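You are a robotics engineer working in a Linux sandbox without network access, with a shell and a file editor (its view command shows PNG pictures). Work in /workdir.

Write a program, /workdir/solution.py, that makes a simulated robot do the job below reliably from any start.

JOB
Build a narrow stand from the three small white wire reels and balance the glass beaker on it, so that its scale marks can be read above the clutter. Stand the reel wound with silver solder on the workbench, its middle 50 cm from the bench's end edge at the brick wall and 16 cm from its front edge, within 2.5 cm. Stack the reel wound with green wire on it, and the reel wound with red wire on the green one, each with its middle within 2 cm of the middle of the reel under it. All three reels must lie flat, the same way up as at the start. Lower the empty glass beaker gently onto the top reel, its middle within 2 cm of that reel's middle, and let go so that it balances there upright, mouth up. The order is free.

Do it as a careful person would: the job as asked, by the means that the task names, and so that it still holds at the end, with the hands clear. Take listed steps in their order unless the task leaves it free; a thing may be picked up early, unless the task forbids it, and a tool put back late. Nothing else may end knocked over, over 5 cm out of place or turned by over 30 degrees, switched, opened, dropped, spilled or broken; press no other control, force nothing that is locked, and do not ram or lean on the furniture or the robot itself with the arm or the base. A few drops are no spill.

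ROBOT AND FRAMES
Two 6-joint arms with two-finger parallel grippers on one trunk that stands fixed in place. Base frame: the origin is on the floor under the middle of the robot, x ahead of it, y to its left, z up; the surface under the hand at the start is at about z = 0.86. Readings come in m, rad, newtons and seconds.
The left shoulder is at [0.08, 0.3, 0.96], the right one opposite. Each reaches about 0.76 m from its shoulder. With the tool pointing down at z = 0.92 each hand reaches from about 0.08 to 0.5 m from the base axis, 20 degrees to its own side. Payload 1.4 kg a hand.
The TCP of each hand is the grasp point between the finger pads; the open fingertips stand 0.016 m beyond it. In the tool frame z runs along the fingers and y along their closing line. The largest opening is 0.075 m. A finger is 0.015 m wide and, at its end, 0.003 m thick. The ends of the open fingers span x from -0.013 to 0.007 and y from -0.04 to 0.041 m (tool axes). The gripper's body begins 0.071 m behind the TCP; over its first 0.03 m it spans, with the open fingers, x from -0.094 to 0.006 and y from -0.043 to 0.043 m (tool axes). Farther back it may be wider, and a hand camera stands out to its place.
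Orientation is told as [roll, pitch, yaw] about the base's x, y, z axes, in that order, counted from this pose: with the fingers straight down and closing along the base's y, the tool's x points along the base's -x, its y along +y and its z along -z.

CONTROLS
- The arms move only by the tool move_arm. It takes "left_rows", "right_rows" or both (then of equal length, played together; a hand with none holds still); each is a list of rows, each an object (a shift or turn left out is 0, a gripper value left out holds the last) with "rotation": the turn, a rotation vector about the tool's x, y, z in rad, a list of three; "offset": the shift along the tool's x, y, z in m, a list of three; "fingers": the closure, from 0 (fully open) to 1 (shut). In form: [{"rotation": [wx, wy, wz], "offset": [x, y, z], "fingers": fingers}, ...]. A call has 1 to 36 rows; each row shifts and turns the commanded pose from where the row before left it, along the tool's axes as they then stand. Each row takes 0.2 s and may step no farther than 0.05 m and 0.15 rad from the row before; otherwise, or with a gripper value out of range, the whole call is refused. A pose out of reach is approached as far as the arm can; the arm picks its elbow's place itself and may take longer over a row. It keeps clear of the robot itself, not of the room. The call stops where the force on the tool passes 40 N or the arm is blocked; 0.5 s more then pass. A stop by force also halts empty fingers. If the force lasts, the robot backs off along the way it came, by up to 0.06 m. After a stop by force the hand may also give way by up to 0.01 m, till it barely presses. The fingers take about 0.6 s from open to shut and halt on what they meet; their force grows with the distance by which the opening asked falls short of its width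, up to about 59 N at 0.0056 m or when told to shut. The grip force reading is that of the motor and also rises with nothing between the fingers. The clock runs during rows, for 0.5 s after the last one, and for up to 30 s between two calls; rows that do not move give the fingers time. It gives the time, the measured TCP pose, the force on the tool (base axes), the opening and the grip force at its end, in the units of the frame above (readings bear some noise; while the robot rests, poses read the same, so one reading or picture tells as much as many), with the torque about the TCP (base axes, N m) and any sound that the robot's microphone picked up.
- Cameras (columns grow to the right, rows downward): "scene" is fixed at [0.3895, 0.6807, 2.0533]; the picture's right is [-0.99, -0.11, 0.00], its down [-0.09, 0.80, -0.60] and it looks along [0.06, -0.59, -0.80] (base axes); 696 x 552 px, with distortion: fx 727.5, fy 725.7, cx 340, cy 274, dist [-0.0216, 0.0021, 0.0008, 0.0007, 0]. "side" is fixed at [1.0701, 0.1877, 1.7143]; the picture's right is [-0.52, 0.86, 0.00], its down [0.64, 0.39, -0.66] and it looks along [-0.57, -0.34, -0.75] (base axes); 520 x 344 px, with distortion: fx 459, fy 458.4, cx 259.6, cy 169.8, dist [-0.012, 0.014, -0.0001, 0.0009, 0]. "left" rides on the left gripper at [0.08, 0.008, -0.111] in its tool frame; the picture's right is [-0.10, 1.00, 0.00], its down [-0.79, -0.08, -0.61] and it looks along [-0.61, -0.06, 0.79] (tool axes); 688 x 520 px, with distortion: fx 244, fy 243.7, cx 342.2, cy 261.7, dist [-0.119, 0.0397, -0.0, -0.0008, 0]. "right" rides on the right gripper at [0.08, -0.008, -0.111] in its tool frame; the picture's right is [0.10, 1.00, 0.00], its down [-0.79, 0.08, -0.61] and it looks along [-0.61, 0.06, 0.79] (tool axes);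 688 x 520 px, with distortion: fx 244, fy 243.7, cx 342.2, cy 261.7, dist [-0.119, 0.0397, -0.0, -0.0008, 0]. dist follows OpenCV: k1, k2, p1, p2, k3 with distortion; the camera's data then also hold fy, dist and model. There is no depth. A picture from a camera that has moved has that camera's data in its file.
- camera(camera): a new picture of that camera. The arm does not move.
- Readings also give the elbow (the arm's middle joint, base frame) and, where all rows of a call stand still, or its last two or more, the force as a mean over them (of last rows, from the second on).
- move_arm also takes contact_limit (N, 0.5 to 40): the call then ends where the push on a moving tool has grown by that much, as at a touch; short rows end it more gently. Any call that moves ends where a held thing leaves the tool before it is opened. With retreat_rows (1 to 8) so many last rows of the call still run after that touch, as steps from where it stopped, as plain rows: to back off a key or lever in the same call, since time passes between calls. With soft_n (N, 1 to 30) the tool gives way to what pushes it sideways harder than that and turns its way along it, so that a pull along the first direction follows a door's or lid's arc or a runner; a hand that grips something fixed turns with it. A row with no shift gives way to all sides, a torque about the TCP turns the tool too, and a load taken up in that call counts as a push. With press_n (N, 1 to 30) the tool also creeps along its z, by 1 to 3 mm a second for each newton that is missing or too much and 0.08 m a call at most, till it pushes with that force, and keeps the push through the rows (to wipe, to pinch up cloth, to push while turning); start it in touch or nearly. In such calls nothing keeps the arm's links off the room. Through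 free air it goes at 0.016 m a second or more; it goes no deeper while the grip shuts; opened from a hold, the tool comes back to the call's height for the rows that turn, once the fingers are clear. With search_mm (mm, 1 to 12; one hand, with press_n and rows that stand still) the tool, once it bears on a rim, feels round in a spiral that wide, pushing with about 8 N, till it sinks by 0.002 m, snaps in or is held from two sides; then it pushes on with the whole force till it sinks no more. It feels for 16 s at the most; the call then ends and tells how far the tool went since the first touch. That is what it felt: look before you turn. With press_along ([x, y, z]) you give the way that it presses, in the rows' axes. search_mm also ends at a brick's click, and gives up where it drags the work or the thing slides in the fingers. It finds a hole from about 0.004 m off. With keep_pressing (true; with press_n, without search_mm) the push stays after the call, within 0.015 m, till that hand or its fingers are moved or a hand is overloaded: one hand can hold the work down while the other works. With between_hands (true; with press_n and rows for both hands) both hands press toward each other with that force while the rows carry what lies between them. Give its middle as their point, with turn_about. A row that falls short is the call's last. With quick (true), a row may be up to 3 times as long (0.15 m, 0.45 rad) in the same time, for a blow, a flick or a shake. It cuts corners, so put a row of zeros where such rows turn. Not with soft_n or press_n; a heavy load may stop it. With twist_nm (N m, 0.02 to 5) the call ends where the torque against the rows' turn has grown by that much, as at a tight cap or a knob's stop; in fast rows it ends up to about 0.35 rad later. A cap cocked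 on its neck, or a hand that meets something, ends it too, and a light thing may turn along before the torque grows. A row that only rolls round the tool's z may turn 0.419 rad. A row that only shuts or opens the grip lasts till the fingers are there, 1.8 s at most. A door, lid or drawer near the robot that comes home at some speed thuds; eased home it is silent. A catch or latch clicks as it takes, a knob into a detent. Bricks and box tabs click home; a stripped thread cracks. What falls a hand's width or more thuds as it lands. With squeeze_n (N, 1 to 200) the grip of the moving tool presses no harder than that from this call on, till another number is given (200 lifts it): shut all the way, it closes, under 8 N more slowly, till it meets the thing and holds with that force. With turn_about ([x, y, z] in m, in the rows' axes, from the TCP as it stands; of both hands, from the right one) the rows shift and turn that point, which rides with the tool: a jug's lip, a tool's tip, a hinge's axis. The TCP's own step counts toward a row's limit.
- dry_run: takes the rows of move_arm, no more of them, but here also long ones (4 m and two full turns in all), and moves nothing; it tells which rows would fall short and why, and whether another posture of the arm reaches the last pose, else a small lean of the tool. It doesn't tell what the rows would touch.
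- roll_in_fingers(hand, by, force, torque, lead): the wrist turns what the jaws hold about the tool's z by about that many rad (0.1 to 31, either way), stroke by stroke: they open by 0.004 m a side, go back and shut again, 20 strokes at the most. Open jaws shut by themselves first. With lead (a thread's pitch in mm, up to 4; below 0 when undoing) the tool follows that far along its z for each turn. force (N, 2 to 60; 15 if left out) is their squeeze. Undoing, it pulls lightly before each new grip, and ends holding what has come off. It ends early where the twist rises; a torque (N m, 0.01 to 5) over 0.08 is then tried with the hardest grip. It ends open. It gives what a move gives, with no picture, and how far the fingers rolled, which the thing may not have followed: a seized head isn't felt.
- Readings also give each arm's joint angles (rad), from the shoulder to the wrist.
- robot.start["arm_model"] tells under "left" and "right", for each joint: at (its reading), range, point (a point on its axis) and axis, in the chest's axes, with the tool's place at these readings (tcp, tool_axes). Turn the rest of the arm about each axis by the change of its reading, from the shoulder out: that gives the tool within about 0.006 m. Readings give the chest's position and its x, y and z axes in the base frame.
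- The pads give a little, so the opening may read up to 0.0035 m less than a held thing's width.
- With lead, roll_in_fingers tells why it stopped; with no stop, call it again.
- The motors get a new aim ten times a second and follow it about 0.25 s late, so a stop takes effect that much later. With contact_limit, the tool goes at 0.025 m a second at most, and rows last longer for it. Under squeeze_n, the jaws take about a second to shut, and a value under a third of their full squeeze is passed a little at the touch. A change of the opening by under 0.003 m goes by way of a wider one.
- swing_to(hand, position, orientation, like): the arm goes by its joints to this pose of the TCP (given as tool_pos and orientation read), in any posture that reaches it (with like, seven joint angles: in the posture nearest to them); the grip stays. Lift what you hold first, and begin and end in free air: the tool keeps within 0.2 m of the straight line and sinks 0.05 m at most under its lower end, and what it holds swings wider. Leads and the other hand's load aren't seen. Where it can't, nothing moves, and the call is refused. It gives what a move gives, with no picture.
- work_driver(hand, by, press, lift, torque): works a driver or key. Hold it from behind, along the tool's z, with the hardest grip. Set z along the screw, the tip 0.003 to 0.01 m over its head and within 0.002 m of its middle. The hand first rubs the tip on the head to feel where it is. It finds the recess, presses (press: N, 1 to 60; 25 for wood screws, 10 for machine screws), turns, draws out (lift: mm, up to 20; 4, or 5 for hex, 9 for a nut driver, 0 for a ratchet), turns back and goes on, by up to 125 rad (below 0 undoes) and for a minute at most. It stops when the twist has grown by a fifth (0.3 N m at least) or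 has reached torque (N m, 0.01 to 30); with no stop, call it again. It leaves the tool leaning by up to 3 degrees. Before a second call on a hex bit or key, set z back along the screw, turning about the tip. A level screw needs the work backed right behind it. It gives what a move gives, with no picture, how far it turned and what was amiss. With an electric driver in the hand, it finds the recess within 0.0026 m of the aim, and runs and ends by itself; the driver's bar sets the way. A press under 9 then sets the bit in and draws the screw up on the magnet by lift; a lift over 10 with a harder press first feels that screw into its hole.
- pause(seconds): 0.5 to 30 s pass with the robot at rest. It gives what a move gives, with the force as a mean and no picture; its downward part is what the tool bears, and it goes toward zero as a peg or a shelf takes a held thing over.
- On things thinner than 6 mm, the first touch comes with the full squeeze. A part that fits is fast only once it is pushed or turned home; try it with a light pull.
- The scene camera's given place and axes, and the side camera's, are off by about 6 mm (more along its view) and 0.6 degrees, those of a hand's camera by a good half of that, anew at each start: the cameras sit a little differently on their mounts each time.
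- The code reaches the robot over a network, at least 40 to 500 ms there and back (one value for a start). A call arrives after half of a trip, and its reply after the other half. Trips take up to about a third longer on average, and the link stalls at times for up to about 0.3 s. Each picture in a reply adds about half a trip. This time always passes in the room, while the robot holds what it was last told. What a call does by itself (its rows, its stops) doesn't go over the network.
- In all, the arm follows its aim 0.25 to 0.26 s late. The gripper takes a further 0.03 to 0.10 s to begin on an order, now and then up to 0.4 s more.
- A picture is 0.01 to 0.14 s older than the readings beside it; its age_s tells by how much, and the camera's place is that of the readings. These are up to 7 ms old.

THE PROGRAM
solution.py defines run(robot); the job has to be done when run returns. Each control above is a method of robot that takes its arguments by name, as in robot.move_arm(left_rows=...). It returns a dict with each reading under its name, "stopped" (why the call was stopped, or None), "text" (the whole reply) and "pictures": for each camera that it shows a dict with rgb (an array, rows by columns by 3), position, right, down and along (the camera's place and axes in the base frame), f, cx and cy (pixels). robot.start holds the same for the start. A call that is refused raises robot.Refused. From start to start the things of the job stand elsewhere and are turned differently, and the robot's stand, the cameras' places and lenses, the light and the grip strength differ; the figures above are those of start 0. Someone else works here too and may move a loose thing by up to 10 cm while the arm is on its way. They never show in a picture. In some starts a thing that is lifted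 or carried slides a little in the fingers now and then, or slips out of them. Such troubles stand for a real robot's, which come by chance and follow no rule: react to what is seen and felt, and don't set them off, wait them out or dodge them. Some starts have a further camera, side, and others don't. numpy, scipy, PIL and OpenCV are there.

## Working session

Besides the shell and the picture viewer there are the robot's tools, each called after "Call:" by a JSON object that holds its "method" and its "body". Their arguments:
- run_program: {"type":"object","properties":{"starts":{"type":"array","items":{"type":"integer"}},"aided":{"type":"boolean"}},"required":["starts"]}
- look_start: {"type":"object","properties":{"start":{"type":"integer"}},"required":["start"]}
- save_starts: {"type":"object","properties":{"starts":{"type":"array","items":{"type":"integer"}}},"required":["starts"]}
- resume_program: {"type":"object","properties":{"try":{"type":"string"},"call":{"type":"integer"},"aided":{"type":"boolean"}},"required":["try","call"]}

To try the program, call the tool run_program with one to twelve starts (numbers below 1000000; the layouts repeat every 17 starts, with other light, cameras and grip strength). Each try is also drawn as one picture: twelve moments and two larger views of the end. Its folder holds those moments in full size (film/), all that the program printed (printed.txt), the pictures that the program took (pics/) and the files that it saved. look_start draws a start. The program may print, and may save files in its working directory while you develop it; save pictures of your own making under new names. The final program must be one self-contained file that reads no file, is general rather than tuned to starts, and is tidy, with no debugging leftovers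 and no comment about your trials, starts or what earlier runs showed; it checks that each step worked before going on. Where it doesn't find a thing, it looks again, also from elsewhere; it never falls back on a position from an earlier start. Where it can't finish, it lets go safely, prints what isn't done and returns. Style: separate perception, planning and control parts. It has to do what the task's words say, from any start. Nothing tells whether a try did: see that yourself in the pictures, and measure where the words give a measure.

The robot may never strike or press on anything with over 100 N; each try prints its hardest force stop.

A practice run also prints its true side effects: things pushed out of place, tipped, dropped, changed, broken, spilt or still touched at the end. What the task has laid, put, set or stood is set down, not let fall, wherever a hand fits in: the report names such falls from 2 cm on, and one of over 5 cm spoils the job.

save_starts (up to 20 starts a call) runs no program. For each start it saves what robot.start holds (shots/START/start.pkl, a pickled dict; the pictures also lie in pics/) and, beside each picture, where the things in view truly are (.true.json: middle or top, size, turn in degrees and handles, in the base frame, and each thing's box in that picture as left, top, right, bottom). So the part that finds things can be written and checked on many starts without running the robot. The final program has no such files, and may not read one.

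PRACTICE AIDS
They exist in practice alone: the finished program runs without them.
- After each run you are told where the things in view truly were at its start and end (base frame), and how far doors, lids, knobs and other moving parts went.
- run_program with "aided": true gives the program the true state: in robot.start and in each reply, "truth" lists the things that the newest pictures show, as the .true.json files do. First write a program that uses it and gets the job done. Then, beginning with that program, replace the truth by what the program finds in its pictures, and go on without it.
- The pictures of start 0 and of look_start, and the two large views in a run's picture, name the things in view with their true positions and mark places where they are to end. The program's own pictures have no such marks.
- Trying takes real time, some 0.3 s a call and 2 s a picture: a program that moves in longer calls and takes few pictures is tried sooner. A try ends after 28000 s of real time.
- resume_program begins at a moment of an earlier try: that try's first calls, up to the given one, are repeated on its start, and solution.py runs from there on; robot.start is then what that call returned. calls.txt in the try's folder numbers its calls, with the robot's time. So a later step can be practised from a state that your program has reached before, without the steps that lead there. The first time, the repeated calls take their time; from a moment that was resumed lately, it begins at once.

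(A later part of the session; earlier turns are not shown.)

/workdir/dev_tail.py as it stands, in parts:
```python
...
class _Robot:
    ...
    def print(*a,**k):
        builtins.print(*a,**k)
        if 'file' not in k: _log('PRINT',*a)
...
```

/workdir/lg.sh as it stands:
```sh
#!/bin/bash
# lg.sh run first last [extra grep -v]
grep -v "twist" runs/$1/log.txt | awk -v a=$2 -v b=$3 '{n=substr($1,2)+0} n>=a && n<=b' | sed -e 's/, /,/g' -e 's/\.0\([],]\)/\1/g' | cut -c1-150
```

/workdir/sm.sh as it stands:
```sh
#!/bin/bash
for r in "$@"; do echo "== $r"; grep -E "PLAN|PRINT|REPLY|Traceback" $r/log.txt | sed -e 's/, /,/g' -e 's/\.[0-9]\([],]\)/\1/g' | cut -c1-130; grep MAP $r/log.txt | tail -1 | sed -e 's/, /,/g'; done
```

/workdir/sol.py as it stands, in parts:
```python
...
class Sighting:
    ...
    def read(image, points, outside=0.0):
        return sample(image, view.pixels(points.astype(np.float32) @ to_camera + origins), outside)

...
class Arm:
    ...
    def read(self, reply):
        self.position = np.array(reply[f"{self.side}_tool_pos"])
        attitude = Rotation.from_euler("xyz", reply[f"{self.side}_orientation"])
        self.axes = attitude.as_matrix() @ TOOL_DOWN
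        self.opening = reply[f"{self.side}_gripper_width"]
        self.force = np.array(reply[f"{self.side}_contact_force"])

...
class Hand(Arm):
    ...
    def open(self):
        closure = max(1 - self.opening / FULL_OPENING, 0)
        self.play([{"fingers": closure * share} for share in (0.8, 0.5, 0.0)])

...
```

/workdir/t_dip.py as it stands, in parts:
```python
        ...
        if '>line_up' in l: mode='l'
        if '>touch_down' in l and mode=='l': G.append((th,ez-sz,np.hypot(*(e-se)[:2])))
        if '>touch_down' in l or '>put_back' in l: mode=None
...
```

Call:
{"method": "run_program", "body": {"starts": [125,126,127,128,129,130,131,132,133], "aided": true}}

```text
start 125: the program ran to its end; ended at 649 s after 407 calls; force stops 0; side effects: none; picture: runs/019_start125/film.png
truly, at the start (base frame, m): solder reel middle [0.638, -0.201, 0.874], turned -11.0 degrees; workbench right end top [0.63, -0.22, 0.86], turned -90.0 degrees; green wire reel middle [0.548, -0.217, 0.874], turned -44.0 degrees; red wire reel middle [0.548, 0.112, 0.874], turned -172.0 degrees; lab beaker middle [0.598, 0.256, 0.907], turned -145.0 degrees; vice jaw middle [0.395, -0.42, 0.93], slid to 0.0 (shut 0.0, open 0.08); vice screw bar middle [0.32, -0.42, 0.906], turned to 0.0 degrees (shut 0.0, open 200.0); parts scale tare button middle [0.729, -0.315, 0.879], slid to -0.0 (shut 0.0, open 0.002); control cable middle [0.767, 0.423, 0.863]; cell tester middle [0.765, -0.095, 0.871], turned -90.0 degrees; connector box middle [0.802, 0.341, 0.88], turned -85.0 degrees; hook down button middle [0.742, 0.52, 0.903], slid to -0.0 (shut 0.0, open 0.003); test button middle [0.785, -0.122, 0.884], slid to -0.0 (shut 0.0, open 0.003); copper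 wire coil middle [0.753, 0.082, 0.862], turned 90.0 degrees; brass wire coil middle [0.73, 0.044, 0.862], turned 130.0 degrees; hook up button middle [0.742, 0.55, 0.903], slid to -0.0 (shut 0.0, open 0.003)
truly, at the end (base frame, m): solder reel middle [0.601, -0.046, 0.874], turned 32.0 degrees; workbench right end top [0.63, -0.22, 0.86], turned -90.0 degrees; green wire reel middle [0.606, -0.046, 0.902], turned 20.0 degrees; red wire reel middle [0.605, -0.047, 0.93], turned -177.0 degrees; lab beaker middle [0.604, -0.045, 0.991], turned -173.0 degrees; vice screw bar middle [0.32, -0.42, 0.906], turned to 0.0 degrees (shut 0.0, open 200.0); vice jaw middle [0.395, -0.42, 0.93], slid to 0.0 (shut 0.0, open 0.08)
truly, parts that move: vice jaw slides from 0 (shut) to 80 (open) mm: 0 at the start, 0 to 0 on the way, 0 at the end; vice screw bar turns from 0 (shut) to 200 (open) degrees: 0 at the start, 0 to 0 on the way, 0 at the end; parts scale tare button slides from 0 (shut) to 2 (open) mm: -0 at the start, -0 to -0 on the way, -0 at the end; hook down button slides from 0 (shut) to 3 (open) mm: -0 at the start, -0 to -0 on the way, -0 at the end; test button slides from 0 (shut) to 3 (open) mm: -0 at the start, -0 to -0 on the way, -0 at the end; hook up button slides from 0 (shut) to 3 (open) mm: -0 at the start, -0 to -0 on the way, -0 at the end; hoist line slides from -44 (shut) to 69 (open) mm: 0 at the start, 0 to 0 on the way, 0 at the end; crane hook turns from -100 (shut) to 100 (open) degrees: -0 at the start, -0 to -0 on the way, -0 at the end
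Looking again: the green reel is no longer where it was.
Looking again: the red reel is no longer where it was.
Looking again: the right hand did not get where it was sent.
Looking again: the right arm did not finish a move (out of reach).
Done: the three reels are stacked and the beaker stands on them.
calls 407 time 648.3 cpu 106

start 126: the program ran to its end; ended at 293 s after 225 calls; force stops 0; side effects: none; picture: runs/019_start126/film.png
truly, at the start (base frame, m): solder reel middle [0.558, -0.314, 0.874], turned 177.0 degrees; workbench right end top [0.53, -0.32, 0.86], turned -90.0 degrees; green wire reel middle [0.446, -0.304, 0.874], turned 42.0 degrees; red wire reel middle [0.436, 0.065, 0.874], turned 111.0 degrees; lab beaker middle [0.548, -0.001, 0.907], turned -35.0 degrees; vice screw bar middle [0.22, -0.52, 0.906], turned to 0.0 degrees (shut 0.0, open 200.0); vice jaw middle [0.295, -0.52, 0.93], slid to 0.0 (shut 0.0, open 0.08); control cable middle [0.667, 0.323, 0.863]; hook down button middle [0.642, 0.42, 0.903], slid to -0.0 (shut 0.0, open 0.003); hook up button middle [0.642, 0.45, 0.903], slid to -0.0 (shut 0.0, open 0.003); speed dial middle [0.677, 0.425, 0.907], turned to -0.0 degrees (shut -60.0, open 60.0); connector box middle [0.702, 0.241, 0.88], turned -85.0 degrees; crane controller middle [0.658, 0.472, 0.88], turned -90.0 degrees; swing right button middle [0.642, 0.494, 0.903], slid to -0.0 (shut 0.0, open 0.003); driver board middle [0.722, 0.269, 0.87], turned -90.0 degrees; swing left button middle [0.642, 0.524, 0.903], slid to -0.0 (shut 0.0, open 0.003)
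truly, at the end (base frame, m): solder reel middle [0.509, -0.151, 0.874], turned -162.0 degrees; workbench right end top [0.53, -0.32, 0.86], turned -90.0 degrees; green wire reel middle [0.511, -0.148, 0.902], turned 61.0 degrees; red wire reel middle [0.51, -0.149, 0.93], turned 85.0 degrees; lab beaker middle [0.509, -0.149, 0.991], turned -46.0 degrees; vice jaw middle [0.295, -0.52, 0.93], slid to 0.0 (shut 0.0, open 0.08); vice screw bar middle [0.22, -0.52, 0.906], turned to 0.0 degrees (shut 0.0, open 200.0); parts scale tare button middle [0.629, -0.415, 0.879], slid to -0.0 (shut 0.0, open 0.002); hook down button middle [0.642, 0.42, 0.903], slid to -0.0 (shut 0.0, open 0.003); hook up button middle [0.642, 0.45, 0.903], slid to -0.0 (shut 0.0, open 0.003); control cable middle [0.667, 0.323, 0.863]; swing right button middle [0.642, 0.494, 0.903], slid to -0.0 (shut 0.0, open 0.003); speed dial middle [0.677, 0.425, 0.907], turned to -0.0 degrees (shut -60.0, open 60.0); cell tester middle [0.665, -0.195, 0.871], turned -90.0 degrees; test button middle [0.685, -0.222, 0.884], slid to -0.0 (shut 0.0, open 0.003); crane controller middle [0.658, 0.472, 0.88], turned -90.0 degrees
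truly, parts that move: vice screw bar turns from 0 (shut) to 200 (open) degrees: 0 at the start, 0 to 0 on the way, 0 at the end; vice jaw slides from 0 (shut) to 80 (open) mm: 0 at the start, 0 to 0 on the way, 0 at the end; hook down button slides from 0 (shut) to 3 (open) mm: -0 at the start, -0 to -0 on the way, -0 at the end; hook up button slides from 0 (shut) to 3 (open) mm: -0 at the start, -0 to -0 on the way, -0 at the end; speed dial turns from -60 (shut) to 60 (open) degrees: -0 at the start, -0 to -0 on the way, -0 at the end; swing right button slides from 0 (shut) to 3 (open) mm: -0 at the start, -0 to -0 on the way, -0 at the end; swing left button slides from 0 (shut) to 3 (open) mm: -0 at the start, -0 to -0 on the way, -0 at the end; parts scale tare button slides from 0 (shut) to 2 (open) mm: -0 at the start, -0 to -0 on the way, -0 at the end
Done: the three reels are stacked and the beaker stands on them.
calls 225 time 292.7 cpu 41

start 127: the program ran to its end; ended at 312 s after 260 calls; force stops 0; side effects: none; picture: runs/019_start127/film.png
truly, at the start (base frame, m): solder reel middle [0.653, -0.293, 0.874], turned 30.0 degrees; workbench right end top [0.63, -0.27, 0.86], turned -90.0 degrees; green wire reel middle [0.545, -0.269, 0.874], turned 1.0 degrees; red wire reel middle [0.547, 0.084, 0.874], turned -172.0 degrees; lab beaker middle [0.588, 0.208, 0.907], turned 8.0 degrees; vice jaw middle [0.395, -0.47, 0.93], slid to 0.0 (shut 0.0, open 0.08); vice screw bar middle [0.32, -0.47, 0.906], turned to 0.0 degrees (shut 0.0, open 200.0); parts scale tare button middle [0.729, -0.365, 0.879], slid to -0.0 (shut 0.0, open 0.002); control cable middle [0.767, 0.373, 0.863]; hook down button middle [0.742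, 0.47, 0.903], slid to -0.0 (shut 0.0, open 0.003); cell tester middle [0.765, -0.145, 0.871], turned -90.0 degrees; hook up button middle [0.742, 0.5, 0.903], slid to -0.0 (shut 0.0, open 0.003); test button middle [0.785, -0.172, 0.884], slid to -0.0 (shut 0.0, open 0.003); connector box middle [0.802, 0.291, 0.88], turned -85.0 degrees; parts scale middle [0.815, -0.31, 0.869], turned -90.0 degrees; speed dial middle [0.777, 0.475, 0.907], turned to -0.0 degrees (shut -60.0, open 60.0)
truly, at the end (base frame, m): solder reel middle [0.607, -0.106, 0.874], turned 50.0 degrees; workbench right end top [0.63, -0.27, 0.86], turned -90.0 degrees; green wire reel middle [0.608, -0.104, 0.902], turned 19.0 degrees; red wire reel middle [0.61, -0.105, 0.93], turned 170.0 degrees; lab beaker middle [0.601, -0.102, 0.991], turned -20.0 degrees; vice screw bar middle [0.32, -0.47, 0.906], turned to 0.0 degrees (shut 0.0, open 200.0); vice jaw middle [0.395, -0.47, 0.93], slid to 0.0 (shut 0.0, open 0.08)
truly, parts that move: vice jaw slides from 0 (shut) to 80 (open) mm: 0 at the start, 0 to 0 on the way, 0 at the end; vice screw bar turns from 0 (shut) to 200 (open) degrees: 0 at the start, 0 to 0 on the way, 0 at the end; parts scale tare button slides from 0 (shut) to 2 (open) mm: -0 at the start, -0 to -0 on the way, -0 at the end; hook down button slides from 0 (shut) to 3 (open) mm: -0 at the start, -0 to -0 on the way, -0 at the end; hook up button slides from 0 (shut) to 3 (open) mm: -0 at the start, -0 to -0 on the way, -0 at the end; test button slides from 0 (shut) to 3 (open) mm: -0 at the start, -0 to -0 on the way, -0 at the end; speed dial turns from -60 (shut) to 60 (open) degrees: -0 at the start, -0 to -0 on the way, -0 at the end; hoist line slides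 from -44 (shut) to 69 (open) mm: 0 at the start, 0 to 0 on the way, 0 at the end
Done: the three reels are stacked and the beaker stands on them.
calls 260 time 312.1 cpu 51

start 128: the program ran to its end; ended at 389 s after 287 calls; force stops 0; side effects: none; picture: runs/019_start128/film.png
truly, at the start (base frame, m): solder reel middle [0.581, -0.308, 0.874], turned 9.0 degrees; workbench right end top [0.58, -0.32, 0.86], turned -90.0 degrees; green wire reel middle [0.471, -0.314, 0.874], turned 149.0 degrees; red wire reel middle [0.492, 0.018, 0.874], turned -99.0 degrees; lab beaker middle [0.597, 0.074, 0.907], turned -142.0 degrees; vice jaw middle [0.345, -0.52, 0.93], slid to 0.0 (shut 0.0, open 0.08); vice screw bar middle [0.27, -0.52, 0.906], turned to 0.0 degrees (shut 0.0, open 200.0); parts scale tare button middle [0.679, -0.415, 0.879], slid to -0.0 (shut 0.0, open 0.002); hook down button middle [0.692, 0.42, 0.903], slid to -0.0 (shut 0.0, open 0.003); control cable middle [0.717, 0.323, 0.863]; hook up button middle [0.692, 0.45, 0.903], slid to -0.0 (shut 0.0, open 0.003); cell tester middle [0.715, -0.195, 0.871], turned -90.0 degrees; test button middle [0.735, -0.222, 0.884], slid to -0.0 (shut 0.0, open 0.003); swing right button middle [0.692, 0.494, 0.903], slid to -0.0 (shut 0.0, open 0.003); speed dial middle [0.727, 0.425, 0.907], turned to -0.0 degrees (shut -60.0, open 60.0); crane controller middle [0.708, 0.472, 0.88], turned -90.0 degrees
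truly, at the end (base frame, m): solder reel middle [0.56, -0.15, 0.874], turned 27.0 degrees; workbench right end top [0.58, -0.32, 0.86], turned -90.0 degrees; green wire reel middle [0.562, -0.148, 0.902], turned -159.0 degrees; red wire reel middle [0.564, -0.15, 0.93], turned -119.0 degrees; lab beaker middle [0.571, -0.147, 0.991], turned -160.0 degrees; vice jaw middle [0.345, -0.52, 0.93], slid to 0.0 (shut 0.0, open 0.08); vice screw bar middle [0.27, -0.52, 0.906], turned to 0.0 degrees (shut 0.0, open 200.0); parts scale tare button middle [0.679, -0.415, 0.879], slid to -0.0 (shut 0.0, open 0.002); hook down button middle [0.692, 0.42, 0.903], slid to -0.0 (shut 0.0, open 0.003); hook up button middle [0.692, 0.45, 0.903], slid to -0.0 (shut 0.0, open 0.003)
truly, parts that move: vice jaw slides from 0 (shut) to 80 (open) mm: 0 at the start, 0 to 0 on the way, 0 at the end; vice screw bar turns from 0 (shut) to 200 (open) degrees: 0 at the start, 0 to 0 on the way, 0 at the end; parts scale tare button slides from 0 (shut) to 2 (open) mm: -0 at the start, -0 to -0 on the way, -0 at the end; hook down button slides from 0 (shut) to 3 (open) mm: -0 at the start, -0 to -0 on the way, -0 at the end; hook up button slides from 0 (shut) to 3 (open) mm: -0 at the start, -0 to -0 on the way, -0 at the end; test button slides from 0 (shut) to 3 (open) mm: -0 at the start, -0 to -0 on the way, -0 at the end; swing right button slides from 0 (shut) to 3 (open) mm: -0 at the start, -0 to -0 on the way, -0 at the end; speed dial turns from -60 (shut) to 60 (open) degrees: -0 at the start, -0 to -0 on the way, -0 at the end
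Looking again: the green reel slid in the fingers.
Done: the three reels are stacked and the beaker stands on them.
calls 287 time 388.1 cpu 49

start 129: the program ran to its end; ended at 439 s after 316 calls; force stops 0; side effects: none; picture: runs/019_start129/film.png
truly, at the start (base frame, m): solder reel middle [0.658, -0.273, 0.874], turned 78.0 degrees; workbench right end top [0.63, -0.27, 0.86], turned -90.0 degrees; green wire reel middle [0.533, -0.279, 0.874], turned 48.0 degrees; red wire reel middle [0.553, 0.117, 0.874], turned -177.0 degrees; lab beaker middle [0.685, 0.141, 0.907], turned -44.0 degrees; vice jaw middle [0.395, -0.47, 0.93], slid to 0.0 (shut 0.0, open 0.08); vice screw bar middle [0.32, -0.47, 0.906], turned to 0.0 degrees (shut 0.0, open 200.0); parts scale tare button middle [0.729, -0.365, 0.879], slid to -0.0 (shut 0.0, open 0.002); control cable middle [0.767, 0.373, 0.863]; hook down button middle [0.742, 0.47, 0.903], slid to -0.0 (shut 0.0, open 0.003); hook up button middle [0.742, 0.5, 0.903], slid to -0.0 (shut 0.0, open 0.003); cell tester middle [0.765, -0.145, 0.871], turned -90.0 degrees; connector box middle [0.802, 0.291, 0.88], turned -85.0 degrees; test button middle [0.785, -0.172, 0.884], slid to -0.0 (shut 0.0, open 0.003); parts scale middle [0.815, -0.31, 0.869], turned -90.0 degrees; speed dial middle [0.777, 0.475, 0.907], turned to -0.0 degrees (shut -60.0, open 60.0)
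truly, at the end (base frame, m): solder reel middle [0.604, -0.108, 0.874], turned 125.0 degrees; workbench right end top [0.63, -0.27, 0.86], turned -90.0 degrees; green wire reel middle [0.608, -0.106, 0.902], turned 66.0 degrees; red wire reel middle [0.611, -0.107, 0.93], turned 159.0 degrees; lab beaker middle [0.612, -0.108, 0.991], turned -65.0 degrees; vice screw bar middle [0.32, -0.47, 0.906], turned to 0.0 degrees (shut 0.0, open 200.0); vice jaw middle [0.395, -0.47, 0.93], slid to 0.0 (shut 0.0, open 0.08)
truly, parts that move: vice jaw slides from 0 (shut) to 80 (open) mm: 0 at the start, 0 to 0 on the way, 0 at the end; vice screw bar turns from 0 (shut) to 200 (open) degrees: 0 at the start, 0 to 0 on the way, 0 at the end; parts scale tare button slides from 0 (shut) to 2 (open) mm: -0 at the start, -0 to -0 on the way, -0 at the end; hook down button slides from 0 (shut) to 3 (open) mm: -0 at the start, -0 to -0 on the way, -0 at the end; hook up button slides from 0 (shut) to 3 (open) mm: -0 at the start, -0 to -0 on the way, -0 at the end; test button slides from 0 (shut) to 3 (open) mm: -0 at the start, -0 to -0 on the way, -0 at the end; speed dial turns from -60 (shut) to 60 (open) degrees: -0 at the start, -0 to -0 on the way, -0 at the end; crane boom turns from 0 (shut) to 360 (open) degrees: -0 at the start, -0 to -0 on the way, -0 at the end
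Done: the three reels are stacked and the beaker stands on them.
calls 316 time 438.1 cpu 54

start 130: the program ran to its end; ended at 316 s after 241 calls; force stops 0; side effects: none; picture: runs/019_start130/film.png
truly, at the start (base frame, m): solder reel middle [0.602, -0.229, 0.874], turned -8.0 degrees; workbench right end top [0.58, -0.27, 0.86], turned -90.0 degrees; green wire reel middle [0.486, -0.23, 0.874], turned -92.0 degrees; red wire reel middle [0.486, 0.125, 0.874], turned 139.0 degrees; lab beaker middle [0.607, 0.155, 0.907], turned -108.0 degrees; vice jaw middle [0.345, -0.47, 0.93], slid to 0.0 (shut 0.0, open 0.08); vice screw bar middle [0.27, -0.47, 0.906], turned to 0.0 degrees (shut 0.0, open 200.0); parts scale tare button middle [0.679, -0.365, 0.879], slid to -0.0 (shut 0.0, open 0.002); control cable middle [0.717, 0.373, 0.863]; hook down button middle [0.692, 0.47, 0.903], slid to -0.0 (shut 0.0, open 0.003); hook up button middle [0.692, 0.5, 0.903], slid to -0.0 (shut 0.0, open 0.003); connector box middle [0.752, 0.291, 0.88], turned -85.0 degrees; cell tester middle [0.715, -0.145, 0.871], turned -90.0 degrees; test button middle [0.735, -0.172, 0.884], slid to -0.0 (shut 0.0, open 0.003); parts scale middle [0.765, -0.31, 0.869], turned -90.0 degrees; speed dial middle [0.727, 0.475, 0.907], turned to -0.0 degrees (shut -60.0, open 60.0)
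truly, at the end (base frame, m): solder reel middle [0.552, -0.105, 0.874], turned 7.0 degrees; workbench right end top [0.58, -0.27, 0.86], turned -90.0 degrees; green wire reel middle [0.553, -0.105, 0.902], turned -79.0 degrees; red wire reel middle [0.556, -0.107, 0.93], turned 115.0 degrees; lab beaker middle [0.555, -0.104, 0.991], turned -140.0 degrees; vice jaw middle [0.345, -0.47, 0.93], slid to 0.0 (shut 0.0, open 0.08); vice screw bar middle [0.27, -0.47, 0.906], turned to 0.0 degrees (shut 0.0, open 200.0); parts scale tare button middle [0.679, -0.365, 0.879], slid to -0.0 (shut 0.0, open 0.002)
truly, parts that move: vice jaw slides from 0 (shut) to 80 (open) mm: 0 at the start, 0 to 0 on the way, 0 at the end; vice screw bar turns from 0 (shut) to 200 (open) degrees: 0 at the start, 0 to 0 on the way, 0 at the end; parts scale tare button slides from 0 (shut) to 2 (open) mm: -0 at the start, -0 to -0 on the way, -0 at the end; hook down button slides from 0 (shut) to 3 (open) mm: -0 at the start, -0 to -0 on the way, -0 at the end; hook up button slides from 0 (shut) to 3 (open) mm: -0 at the start, -0 to -0 on the way, -0 at the end; test button slides from 0 (shut) to 3 (open) mm: -0 at the start, -0 to -0 on the way, -0 at the end; speed dial turns from -60 (shut) to 60 (open) degrees: -0 at the start, -0 to -0 on the way, -0 at the end; crane hook turns from -100 (shut) to 100 (open) degrees: -0 at the start, -0 to -0 on the way, -0 at the end
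Done: the three reels are stacked and the beaker stands on them.
calls 241 time 315.3 cpu 42

start 131: the program ran to its end; ended at 338 s after 244 calls; force stops 0; side effects: none; picture: runs/019_start131/film.png
truly, at the start (base frame, m): solder reel middle [0.56, -0.24, 0.874], turned -90.0 degrees; workbench right end top [0.53, -0.27, 0.86], turned -90.0 degrees; green wire reel middle [0.47, -0.268, 0.874], turned 139.0 degrees; red wire reel middle [0.472, 0.059, 0.874], turned -96.0 degrees; lab beaker middle [0.461, 0.165, 0.907], turned -95.0 degrees; vice jaw middle [0.295, -0.47, 0.93], slid to 0.0 (shut 0.0, open 0.08); parts scale tare button middle [0.629, -0.365, 0.879], slid to -0.0 (shut 0.0, open 0.002); control cable middle [0.667, 0.373, 0.863]; hook down button middle [0.642, 0.47, 0.903], slid to -0.0 (shut 0.0, open 0.003); connector box middle [0.702, 0.291, 0.88], turned -85.0 degrees; cell tester middle [0.665, -0.145, 0.871], turned -90.0 degrees; hook up button middle [0.642, 0.5, 0.903], slid to -0.0 (shut 0.0, open 0.003); test button middle [0.685, -0.172, 0.884], slid to -0.0 (shut 0.0, open 0.003); parts scale middle [0.715, -0.31, 0.869], turned -90.0 degrees; solder coil middle [0.723, 0.295, 0.917], turned -118.0 degrees; speed dial middle [0.677, 0.475, 0.907], turned to -0.0 degrees (shut -60.0, open 60.0)
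truly, at the end (base frame, m): solder reel middle [0.506, -0.097, 0.874], turned -43.0 degrees; workbench right end top [0.53, -0.27, 0.86], turned -90.0 degrees; green wire reel middle [0.506, -0.094, 0.902], turned 170.0 degrees; red wire reel middle [0.508, -0.096, 0.93], turned -113.0 degrees; lab beaker middle [0.511, -0.098, 0.991], turned -117.0 degrees; vice jaw middle [0.295, -0.47, 0.93], slid to 0.0 (shut 0.0, open 0.08); vice screw bar middle [0.22, -0.47, 0.906], turned to 0.0 degrees (shut 0.0, open 200.0); parts scale tare button middle [0.629, -0.365, 0.879], slid to -0.0 (shut 0.0, open 0.002); hook down button middle [0.642, 0.47, 0.903], slid to -0.0 (shut 0.0, open 0.003); control cable middle [0.667, 0.373, 0.863]; hook up button middle [0.642, 0.5, 0.903], slid to -0.0 (shut 0.0, open 0.003); connector box middle [0.702, 0.291, 0.88], turned -85.0 degrees; test button middle [0.685, -0.172, 0.884], slid to -0.0 (shut 0.0, open 0.003); cell tester middle [0.665, -0.145, 0.871], turned -90.0 degrees; speed dial middle [0.677, 0.475, 0.907], turned to -0.0 degrees (shut -60.0, open 60.0); solder coil middle [0.723, 0.295, 0.917], turned -118.0 degrees
truly, parts that move: vice jaw slides from 0 (shut) to 80 (open) mm: 0 at the start, 0 to 0 on the way, 0 at the end; parts scale tare button slides from 0 (shut) to 2 (open) mm: -0 at the start, -0 to -0 on the way, -0 at the end; hook down button slides from 0 (shut) to 3 (open) mm: -0 at the start, -0 to -0 on the way, -0 at the end; hook up button slides from 0 (shut) to 3 (open) mm: -0 at the start, -0 to -0 on the way, -0 at the end; test button slides from 0 (shut) to 3 (open) mm: -0 at the start, -0 to -0 on the way, -0 at the end; speed dial turns from -60 (shut) to 60 (open) degrees: -0 at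 the start, -0 to -0 on the way, -0 at the end; hoist line slides from -44 (shut) to 69 (open) mm: 0 at the start, 0 to 0 on the way, 0 at the end; crane hook turns from -100 (shut) to 100 (open) degrees: -0 at the start, -0 to -0 on the way, -0 at the end
Looking again: the green reel is no longer where it was.
Done: the three reels are stacked and the beaker stands on them.
calls 244 time 337.8 cpu 49

start 132: the program ran to its end; ended at 344 s after 238 calls; force stops 0; side effects: none; picture: runs/019_start132/film.png
truly, at the start (base frame, m): solder reel middle [0.546, -0.272, 0.874], turned -135.0 degrees; workbench right end top [0.53, -0.27, 0.86], turned -90.0 degrees; green wire reel middle [0.423, -0.263, 0.874], turned -51.0 degrees; red wire reel middle [0.453, 0.067, 0.874], turned -95.0 degrees; lab beaker middle [0.499, 0.16, 0.907], turned -155.0 degrees; vice jaw middle [0.295, -0.47, 0.93], slid to 0.0 (shut 0.0, open 0.08); vice screw bar middle [0.22, -0.47, 0.906], turned to 0.0 degrees (shut 0.0, open 200.0); control cable middle [0.667, 0.373, 0.863]; hook down button middle [0.642, 0.47, 0.903], slid to -0.0 (shut 0.0, open 0.003); connector box middle [0.702, 0.291, 0.88], turned -85.0 degrees; hook up button middle [0.642, 0.5, 0.903], slid to -0.0 (shut 0.0, open 0.003); solder coil middle [0.723, 0.295, 0.917], turned -118.0 degrees; parts scale tare button middle [0.629, -0.365, 0.879], slid to -0.0 (shut 0.0, open 0.002); crane hook middle [0.723, 0.295, 0.937], turned to -0.0 degrees (shut -100.0, open 100.0); speed dial middle [0.677, 0.475, 0.907], turned to -0.0 degrees (shut -60.0, open 60.0); hoist line middle [0.723, 0.295, 0.963], slid to 0.0 (shut -0.044, open 0.069)
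truly, at the end (base frame, m): solder reel middle [0.504, -0.099, 0.874], turned -115.0 degrees; workbench right end top [0.53, -0.27, 0.86], turned -90.0 degrees; green wire reel middle [0.505, -0.097, 0.902], turned -34.0 degrees; red wire reel middle [0.509, -0.097, 0.93], turned -114.0 degrees; lab beaker middle [0.515, -0.099, 0.991], turned -178.0 degrees; vice jaw middle [0.295, -0.47, 0.93], slid to 0.0 (shut 0.0, open 0.08); vice screw bar middle [0.22, -0.47, 0.906], turned to 0.0 degrees (shut 0.0, open 200.0); parts scale tare button middle [0.629, -0.365, 0.879], slid to -0.0 (shut 0.0, open 0.002); hook down button middle [0.642, 0.47, 0.903], slid to -0.0 (shut 0.0, open 0.003); control cable middle [0.667, 0.373, 0.863]; hook up button middle [0.642, 0.5, 0.903], slid to -0.0 (shut 0.0, open 0.003); hoist line middle [0.723, 0.295, 0.963], slid to 0.0 (shut -0.044, open 0.069); connector box middle [0.702, 0.291, 0.88], turned -85.0 degrees; crane hook middle [0.723, 0.295, 0.937], turned to -0.0 degrees (shut -100.0, open 100.0); test button middle [0.685, -0.172, 0.884], slid to -0.0 (shut 0.0, open 0.003); speed dial middle [0.677, 0.475, 0.907], turned to -0.0 degrees (shut -60.0, open 60.0)
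truly, parts that move: vice jaw slides from 0 (shut) to 80 (open) mm: 0 at the start, 0 to 0 on the way, 0 at the end; vice screw bar turns from 0 (shut) to 200 (open) degrees: 0 at the start, 0 to 0 on the way, 0 at the end; hook down button slides from 0 (shut) to 3 (open) mm: -0 at the start, -0 to -0 on the way, -0 at the end; hook up button slides from 0 (shut) to 3 (open) mm: -0 at the start, -0 to -0 on the way, -0 at the end; parts scale tare button slides from 0 (shut) to 2 (open) mm: -0 at the start, -0 to -0 on the way, -0 at the end; crane hook turns from -100 (shut) to 100 (open) degrees: -0 at the start, -0 to -0 on the way, -0 at the end; speed dial turns from -60 (shut) to 60 (open) degrees: -0 at the start, -0 to -0 on the way, -0 at the end; hoist line slides from -44 (shut) to 69 (open) mm: 0 at the start, 0 to 0 on the way, 0 at the end
Done: the three reels are stacked and the beaker stands on them.
calls 238 time 343.6 cpu 41

start 133: the program ran to its end; ended at 317 s after 241 calls; force stops 0; side effects: none; picture: runs/019_start133/film.png
truly, at the start (base frame, m): solder reel middle [0.588, -0.281, 0.874], turned 171.0 degrees; workbench right end top [0.58, -0.32, 0.86], turned -90.0 degrees; green wire reel middle [0.487, -0.291, 0.874], turned -167.0 degrees; red wire reel middle [0.471, 0.039, 0.874], turned -34.0 degrees; lab beaker middle [0.585, 0.015, 0.907], turned -177.0 degrees; vice jaw middle [0.345, -0.52, 0.93], slid to 0.0 (shut 0.0, open 0.08); vice screw bar middle [0.27, -0.52, 0.906], turned to 0.0 degrees (shut 0.0, open 200.0); parts scale tare button middle [0.679, -0.415, 0.879], slid to -0.0 (shut 0.0, open 0.002); hook down button middle [0.692, 0.42, 0.903], slid to -0.0 (shut 0.0, open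 0.003); control cable middle [0.717, 0.323, 0.863]; hook up button middle [0.692, 0.45, 0.903], slid to -0.0 (shut 0.0, open 0.003); cell tester middle [0.715, -0.195, 0.871], turned -90.0 degrees; test button middle [0.735, -0.222, 0.884], slid to -0.0 (shut 0.0, open 0.003); speed dial middle [0.727, 0.425, 0.907], turned to -0.0 degrees (shut -60.0, open 60.0); swing right button middle [0.692, 0.494, 0.903], slid to -0.0 (shut 0.0, open 0.003); crane controller middle [0.708, 0.472, 0.88], turned -90.0 degrees
truly, at the end (base frame, m): solder reel middle [0.553, -0.151, 0.874], turned -174.0 degrees; workbench right end top [0.58, -0.32, 0.86], turned -90.0 degrees; green wire reel middle [0.555, -0.148, 0.902], turned -152.0 degrees; red wire reel middle [0.557, -0.15, 0.93], turned -58.0 degrees; lab beaker middle [0.56, -0.149, 0.991], turned 172.0 degrees; vice jaw middle [0.345, -0.52, 0.93], slid to 0.0 (shut 0.0, open 0.08); vice screw bar middle [0.27, -0.52, 0.906], turned to 0.0 degrees (shut 0.0, open 200.0); parts scale tare button middle [0.679, -0.415, 0.879], slid to -0.0 (shut 0.0, open 0.002); hook down button middle [0.692, 0.42, 0.903], slid to -0.0 (shut 0.0, open 0.003); hook up button middle [0.692, 0.45, 0.903], slid to -0.0 (shut 0.0, open 0.003)
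truly, parts that move: vice jaw slides from 0 (shut) to 80 (open) mm: 0 at the start, 0 to 0 on the way, 0 at the end; vice screw bar turns from 0 (shut) to 200 (open) degrees: 0 at the start, 0 to 0 on the way, 0 at the end; parts scale tare button slides from 0 (shut) to 2 (open) mm: -0 at the start, -0 to -0 on the way, -0 at the end; hook down button slides from 0 (shut) to 3 (open) mm: -0 at the start, -0 to -0 on the way, -0 at the end; hook up button slides from 0 (shut) to 3 (open) mm: -0 at the start, -0 to -0 on the way, -0 at the end; test button slides from 0 (shut) to 3 (open) mm: -0 at the start, -0 to -0 on the way, -0 at the end; speed dial turns from -60 (shut) to 60 (open) degrees: -0 at the start, -0 to -0 on the way, -0 at the end; swing right button slides from 0 (shut) to 3 (open) mm: -0 at the start, -0 to -0 on the way, -0 at the end
Done: the three reels are stacked and the beaker stands on them.
calls 241 time 316.7 cpu 42
```

```bash
cd /workdir; python3 t_touch.py 'runs/019*'; python3 t_dip.py 'runs/019*'; ./sm.sh runs/019_start125
```

```text
bench 12
   gap [14.  17.1 19.5 22.  23. ]
   left [-2.4 -1.8 -1.6 -0.3 -0.1]
   lead_at_low [-18.  -16.9 -10.5  -5.5  -4.9]
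   relief_rise [0.2 0.2 0.5 1.  1.1]
   open_rise [-0.6 -0.5 -0.1  0.2  1. ]
   drift [0.9 2.1 2.9 4.4 4.5]
   open_drift [0.  0.1 0.4 1.2 1.8]
   steps [14.  14.1 18.5 19.9 21. ]
   release [ 1.  0.  0. -0. -0. -1. -1. -1. -1. -1. -1. -1.]
reel 18
   gap [11.  11.7 13.5 16.3 17. ]
   left [-2.2 -1.9 -0.8 -0.4 -0.2]
   lead_at_low [-13.7 -12.6 -10.2  -8.7   5.6]
   relief_rise [0.1 0.3 0.5 0.7 0.9]
   open_rise [-1.1 -0.4  0.   0.1  4.7]
   drift [0.8 2.  3.  3.8 3.9]
   open_drift [0.  0.1 0.2 1.1 1.8]
   steps [11.  11.7 15.  17.3 18. ]
   release [ 0.  0.  0. -0. -0. -0. -0. -0. -0. -0. -0. -1.]
beaker 9
   gap [12.  12.  13.  14.6 17. ]
   left [-2.5 -2.3 -1.7 -1.1 -1. ]
   lead_at_low [-12.1  -7.1  -3.2   6.1   8.2]
   relief_rise [-0.3 -0.1  0.2  0.7  0.9]
   open_rise [-4.2 -3.7  0.   0.4  0.8]
   drift [0.9 1.3 1.9 3.  4.5]
   open_drift [0.  0.2 0.3 2.9 3.8]
   steps [ 9.   9.8 13.  19.4 21. ]
   release [-1. -1. -1. -1. -2. -2. -2. -2. -2.]
reel low 54 [ 6.  7. 14. 21.]
reel c 38 [20. 21. 26. 28.]
reel l 19 [ 3.  3.  5. 12.]
 gap est - true [-0.4  0.1  0.8  1.2  1.3] xy [1.  2.  2.2]
beaker low 21 [16. 16. 18. 22.]
beaker c 11 [23. 23. 24. 29.]
beaker l 16 [-2. -0.  6. 12.]
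 gap est - true [-3.8 -3.1 -0.7  3.   3.5] xy [ 4.8  8.3 11. ]
== runs/019_start125
[27 51] PLAN solder reel right 46.0 [-30,0] [644,-203,860] [606,-50,860] 0.42
[79 129] PLAN solder reel right 46.0 [0,0] [608,-61,860] [606,-50,860] 0.07
[117 184] PLAN green reel right 46.0 [-15,0] [555,-219,860] [607,-48,888] 1.04
[127 202] PRINT Looking again: the green reel is no longer where it was.
[132 210] PLAN green reel right 46.0 [-45,0] [517,-270,860] [607,-48,888] 3.41
[193 312] PLAN red reel right 46.0 [0,0] [553,109,860] [612,-47,916] 1.96
[203 330] PRINT Looking again: the red reel is no longer where it was.
[208 341] PLAN red reel right 46.0 [0,0] [553,109,860] [612,-47,916] 2.96
[222 365] PRINT Looking again: the right hand did not get where it was sent.
[228 377] PLAN red reel right 46.0 [0,0] [554,109,860] [612,-47,916] 3.98
[241 405] PRINT Looking again: the right arm did not finish a move (out of reach).
[246 416] PLAN red reel left 40.0 [0,0] [553,109,860] [533,9,860] 0.31
[302 502] PLAN red reel right 46.0 [-15,0] [536,12,860] [612,-47,916] 1.28
[349 567] PLAN beaker left 68.0 [0,0] [603,254,860] [612,-49,944] 0.76
[407 648] PRINT Done: the three reels are stacked and the beaker stands on them.
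[407 648] MAP 4 [('bea',[4.0,-3.1]),('red',[5.2,-2.5]),('gre',[4.8,-1.7]),('sol',[5.4,-2.5])] off [[-6.5,3.3,12.2],[-1.6,14.5,15.4]] miss [1.9,4.4,1.8,2.6] true [[5.0,0.0],[-1.0,-1.0],[-1.0,2.0]]
```

```bash
cd /workdir && ./lg.sh 019_start125 194 241; python3 - <<'E'
import sys; sys.argv=['x','runs/019*']
exec(open('t_dip.py').read().replace("G.append((th,ez-sz,np.hypot(*(e-se)[:2])))","G.append((th,ez-sz,np.hypot(*(e-se)[:2]))); th=='bea' and print(r,n,(e-se).round(1))"))
print([x for x in R if x[2]<5])
E
```

```text
[194 318]   mv r 9 [520.9,-85.4,1043.3] lead [0.4,2.7,-3.1] [-0.2,0.4,0.8] F [-5.7,-4.1,-4] w 74.9
[195 318]    fit gre m0.83 d [10.9,13.1,0.1] ax [0.1,0.1] err [6.3,11.8,10.9] z 28.0 tilt 0 
[195 318]    fit sol m0.70 d [-5.5,-0.8,0] ax [0,-0] err [6,11.3,11.2] z 0.0 tilt 0 L
[196 321]   mv r 5 [482,59,1039.7] lead [1.2,0.5,-2] [-0.4,-0,0.3] F [-8.9,-7.5,-5.5] w 74.9
[197 321]    fit red m0.84 d [4.9,18.9,2.7] ax [-0.1,0] err [5.5,17.9,13.6] z 0.0 tilt 0 
[197 321] >close_in
[198 324]   mv r 5 [529.5,109.1,981.7] lead [1.2,1.7,-4.5] [-0.5,-0.2,0.3] F [-5.8,-5.6,-2.3] w 74.9
[199 324]    fit red m0.93 d [-3.2,-0.6,4.5] ax [-0.4,0] err [2.1,17.4,18] z 0.0 tilt 0 
[200 326]   mv r 3 [547.8,127.6,936.6] lead [-1.7,-0.2,-7.7] [-1.2,0.7,0.1] F [-8,-8.5,-1.2] w 74.9
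[201 326]    fit red m0.51 d [9.4,8.3,8.8] ax [0.4,0.6] err [10.7,25.7,26.7] z 0.0 tilt 0 
[201 326] >put_back
[201 326] >withdraw
[202 328]   mv r 3 [545.6,126,931.8] lead [0.5,1.4,-2.9] [-0.6,-0.1,0] F [-7.7,-6.5,-1.7] w 74.9
[203 330]   mv r 3 [528,110,973] lead [-0.7,1,5.9] [0.4,-0.7,0.2] F [10.6,8.6,2.8] w 74.9
[203 330] PRINT Looking again: the red reel is no longer where it was.
[203 330] >review
[203 330] >overview
[204 332]   mv r 3 [526.8,111.9,1047.9] lead [0.5,-0.9,8] [0.7,-0.7,-0.1] F [0.7,0,-1.3] w 74.9
[205 336]   mv r 13 [301.7,-301.2,1060.2] lead [-1.2,0.3,-2.2] [-0.1,0.3,0.3] F [1.7,-0.3,1.7] w 74.9
[206 336] >search red reel
[207 341]   mv r 12 [482.9,54.8,1042.6] lead [-0.8,2.2,-4] [-0.6,0.3,0.8] F [1.5,1.4,1.4] w 74.9
[208 341]    fit red m0.83 d [-1.1,-4.8,2.9] ax [0.1,0.2] err [2.5,18.1,13.7] z 0.0 tilt 0 
[208 341]    fit red m0.83 d [-4.7,7.3,2.7] ax [-0,0.3] err [2.8,18.2,13.5] z 0.0 tilt 0 
[208 341]    fit red m0.83 d [11.3,-8.9,2.8] ax [0.2,0.1] err [2.6,18.2,13.6] z 0.0 tilt 0 
[208 341]    fit red m0.32 d [-23,1.7,10.8] ax [0.5,0] err [-2.5,6.1,21.7] z 0.0 tilt 0 
[208 341] MAP 2 [('bea',[5.1,-1.8]),('red',[5.9,-2.3]),('gre',[6.4,-1.7]),('sol',[6,-2.5])] off [[0.8,-10,7.3],[-3.2,21.4,13.9]] miss [1.9,5.5] true [
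[208 341] PLAN red reel right 46.0 [0,0] [553.9,109.7,860] [612.4,-47.7,916] 2.96
[208 341] >inspect_stack
[209 348]   mv r 5 [524.2,-60.4,1029.7] lead [0.3,-0.3,10.4] [0.3,-1,-0.4] F [2.9,1.1,-0.5] w 74.9
[210 348]    fit gre m0.84 d [10.1,-7.3,-2.4] ax [0.6,-0.1] err [7.8,11.6,11.5] z 28.0 tilt 0 
[210 348]    fit sol m0.63 d [-5.5,-0.4,0] ax [-0,0] err [8.8,11,12.4] z 0.0 tilt 0 L
[211 351]   mv r 5 [481,73.4,1054] lead [3.7,2.9,-0] [-0.1,-0.4,0.2] F [-3.9,-4.2,-3.3] w 74.9
[212 351]    fit red m0.86 d [2.5,-1.5,2.4] ax [-0.6,-0.2] err [5.2,17.6,16.3] z 0.0 tilt 0 
[212 351] >close_in
[213 353]   mv r 5 [527.3,109.3,984.3] lead [3.9,2.7,-3.3] [0,-0.3,0.3] F [-5.8,-5.1,-2] w 74.9
[214 353]    fit red m0.94 d [0.1,-0.9,2.4] ax [-0.1,-0.5] err [3.6,16,17.8] z 0.0 tilt 0 
[215 356]   mv r 3 [550.7,129.2,944.5] lead [-0.2,-3,-14.7] [-1.6,1.7,0] F [-11,-8.9,-2.1] w 74.9
[216 357]   mv r 1 [544.6,123,926.4] lead [2.9,-2.1,-7.5] [-0.6,0.6,-0.1] F [-7.3,-5.7,-2] w 74.9
[217 358]   mv r 1 [548.9,124.2,923.1] lead [1.6,-2.5,3] [0.1,-0.3,-0.2] F [3.2,3.8,0.6] w 74.9
[218 359]   mv r 1 [545.3,121.1,918.3] lead [3.9,0.2,18.3] [1.3,-1.7,-0.1] F [11,10.4,1.5] w 74.9
[219 360]   mv r 1 [548.8,124.2,942.7] lead [2.8,-0.1,9.2] [0.5,-0.8,-0.1] F [1.1,1.1,-1] w 74.9
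[220 362]   mv r 1 [549.2,124.5,949.8] lead [1.2,-0.8,-7] [-0.6,0.6,-0.1] F [-10,-8.8,-2.2] w 74.9
[220 362] >put_back
[220 362] >withdraw
[221 363]   mv r 3 [548.7,124.2,947.5] lead [1.7,-0.5,-4.7] [-0.4,0.2,-0.1] F [-6.4,-5.8,-2.1] w 74.9
[222 365]   mv r 3 [529.6,107.4,978.4] lead [1.9,-0.1,14.4] [1.1,-1.6,0] F [9.7,10,2.8] w 74.9
[222 365] PRINT Looking again: the right hand did not get where it was sent.
[222 365] >review
[222 365] >overview
[223 366]   mv r 3 [530.8,107.4,1051.1] lead [0.7,-0.1,13.3] [1.1,-1,-0.1] F [-0.8,-0.8,-4.1] w 74.9
[224 370]   mv r 13 [302.4,-300.8,1065.3] lead [-1.7,0.7,-2] [-0.1,0.5,0.4] F [3,2.1,2.4] w 74.9
[225 371]   mv r 1 [297,-299.9,1049.3] lead [1.3,0.6,-1.3] [-0.6,-0.3,0.5] F [0,-0.6,1.7] w 74.9
[226 371] >search red reel
[227 377]   mv r 12 [487.3,74.8,1047.2] lead [-0.7,2.7,-4.7] [-0.9,0.4,0.8] F [-5.3,-5.3,-3.4] w 74.9
[228 377]    fit red m0.86 d [-0.7,1.2,0.3] ax [0.3,0.3] err [2,17.5,14.2] z 0.0 tilt 0 
[228 377]    fit red m0.86 d [11.9,-0.9,0.1] ax [0.2,0.4] err [2.1,17.6,14] z 0.0 tilt 0 
[228 377]    fit red m0.86 d [-7.6,12.1,0.1] ax [0.2,0.4] err [2.1,17.6,14] z 0.0 tilt 0 
[228 377]    fit red m0.22 d [1.1,-16.5,2] ax [0.3,-0.2] err [-13.4,17.3,15.9] z 0.0 tilt 0 
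[228 377] MAP 2 [('bea',[5.1,-1.8]),('red',[6.1,-2.3]),('gre',[6.4,-1.6]),('sol',[5.9,-2])] off [[0.8,-10,7.3],[-3.3,21,14.6]] miss [2.3,5.5] true [[5
[228 377] PLAN red reel right 46.0 [0,0] [554.1,109.7,860] [612.4,-47.6,916] 3.98
[228 377] >inspect_stack
[229 390]   mv r 5 [524.8,-58,1031] lead [-0,-2,9.5] [0.1,-0.8,-0.2] F [0.8,-0.2,-0.7] w 74.9
[230 390]    fit gre m0.85 d [10.4,-7.9,-3.4] ax [0.2,-0.2] err [8,11.1,11.2] z 28.0 tilt 0 
[230 390]    fit sol m0.67 d [-5.3,-0.6,0] ax [-0,-0] err [8.3,10,11.5] z 0.0 tilt 0 L
[231 393]   mv r 5 [481.7,72.3,1056] lead [2.6,2.5,-1.9] [-0.3,-0.3,0.2] F [-5.2,-5.3,-3.1] w 74.9
[232 393]    fit red m0.86 d [1.7,-2.6,1.4] ax [-0.2,0.4] err [4.5,16.1,16] z 0.0 tilt 0 
[232 393] >close_in
[233 395]   mv r 5 [528,109.3,983.6] lead [3,2.6,-3.8] [-0.3,-0.3,0.4] F [-6.2,-5.2,-1.9] w 74.9
[234 395]    fit red m0.93 d [-0.3,-1.3,1.8] ax [-0.3,-0.5] err [3.7,15.9,18] z 0.0 tilt 0 
[235 398]   mv r 3 [550.9,129.9,943.3] lead [-1.5,-3.6,-13.6] [-1.8,1.6,0] F [-7.7,-7.6,-0.9] w 74.9
[236 399]   mv r 1 [542.4,121.1,913] lead [3.5,-0.9,7.1] [0.3,-0.5,-0.3] F [4.5,4.7,0.3] w 74.9
[237 400]   mv r 2 [548.1,123.1,931.3] lead [2.8,-0.2,9.5] [0.6,-0.7,-0.3] F [-3.8,-2.7,-1.1] w 74.9
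[238 400]    fit red m0.94 d [5.8,4.8,2] ax [-0.1,-0.1] err [9,19.9,19.7] z 0.0 tilt 0 
[239 402] >put_back
[239 402] >withdraw
[240 404]   mv r 3 [550.2,125,944.8] lead [-0.1,0.1,0] [0,0,0] F [0.8,0.1,0.1] w 74.9
[241 405]   mv r 3 [529.7,106.6,972.3] lead [1.5,2.1,22.5] [2,-2.3,0.1] F [3.4,4.2,0.2] w 74.9
[241 405] PRINT Looking again: the right arm did not finish a move (out of reach).
[241 405] >review
[241 405] >overview
runs/019_start125 390 [-3.1  1.4 -0.9]
runs/019_start126 206 [ 6.5 -8.9 -3.8]
runs/019_start127 243 [ 6.1 -3.  -0.7]
runs/019_start128 260 [-4.5 -1.7  1.6]
runs/019_start129 288 [ 1.6 -2.4 -2.9]
runs/019_start130 222 [-6.4  4.2  3.5]
runs/019_start131 221 [-0.8  0.  -2.7]
runs/019_start132 216 [-4.1  1.6  0.4]
runs/019_start133 217 [-6.7 -0.4  2.9]
reel low 54 [ 6.  7. 14. 21.]
reel c 38 [20. 21. 26. 28.]
reel l 19 [ 3.  3.  5. 12.]
 gap est - true [-0.4  0.1  0.8  1.2  1.3] xy [1.  2.  2.2]
beaker low 21 [16. 16. 18. 22.]
beaker c 11 [23. 23. 24. 29.]
beaker l 16 [-2. -0.  6. 12.]
 gap est - true [-3.8 -3.1 -0.7  3.   3.5] xy [ 4.8  8.3 11. ]
[(False, 'l', 2.800000000000068, '019_start125', 167), (False, 'l', 3.1000000000000227, '019_start125', 331), (True, 'l', 4.2000000000000455, '019_start129', 288), (True, 'l', -2.400000000000091, '019_start132', 211)]
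```

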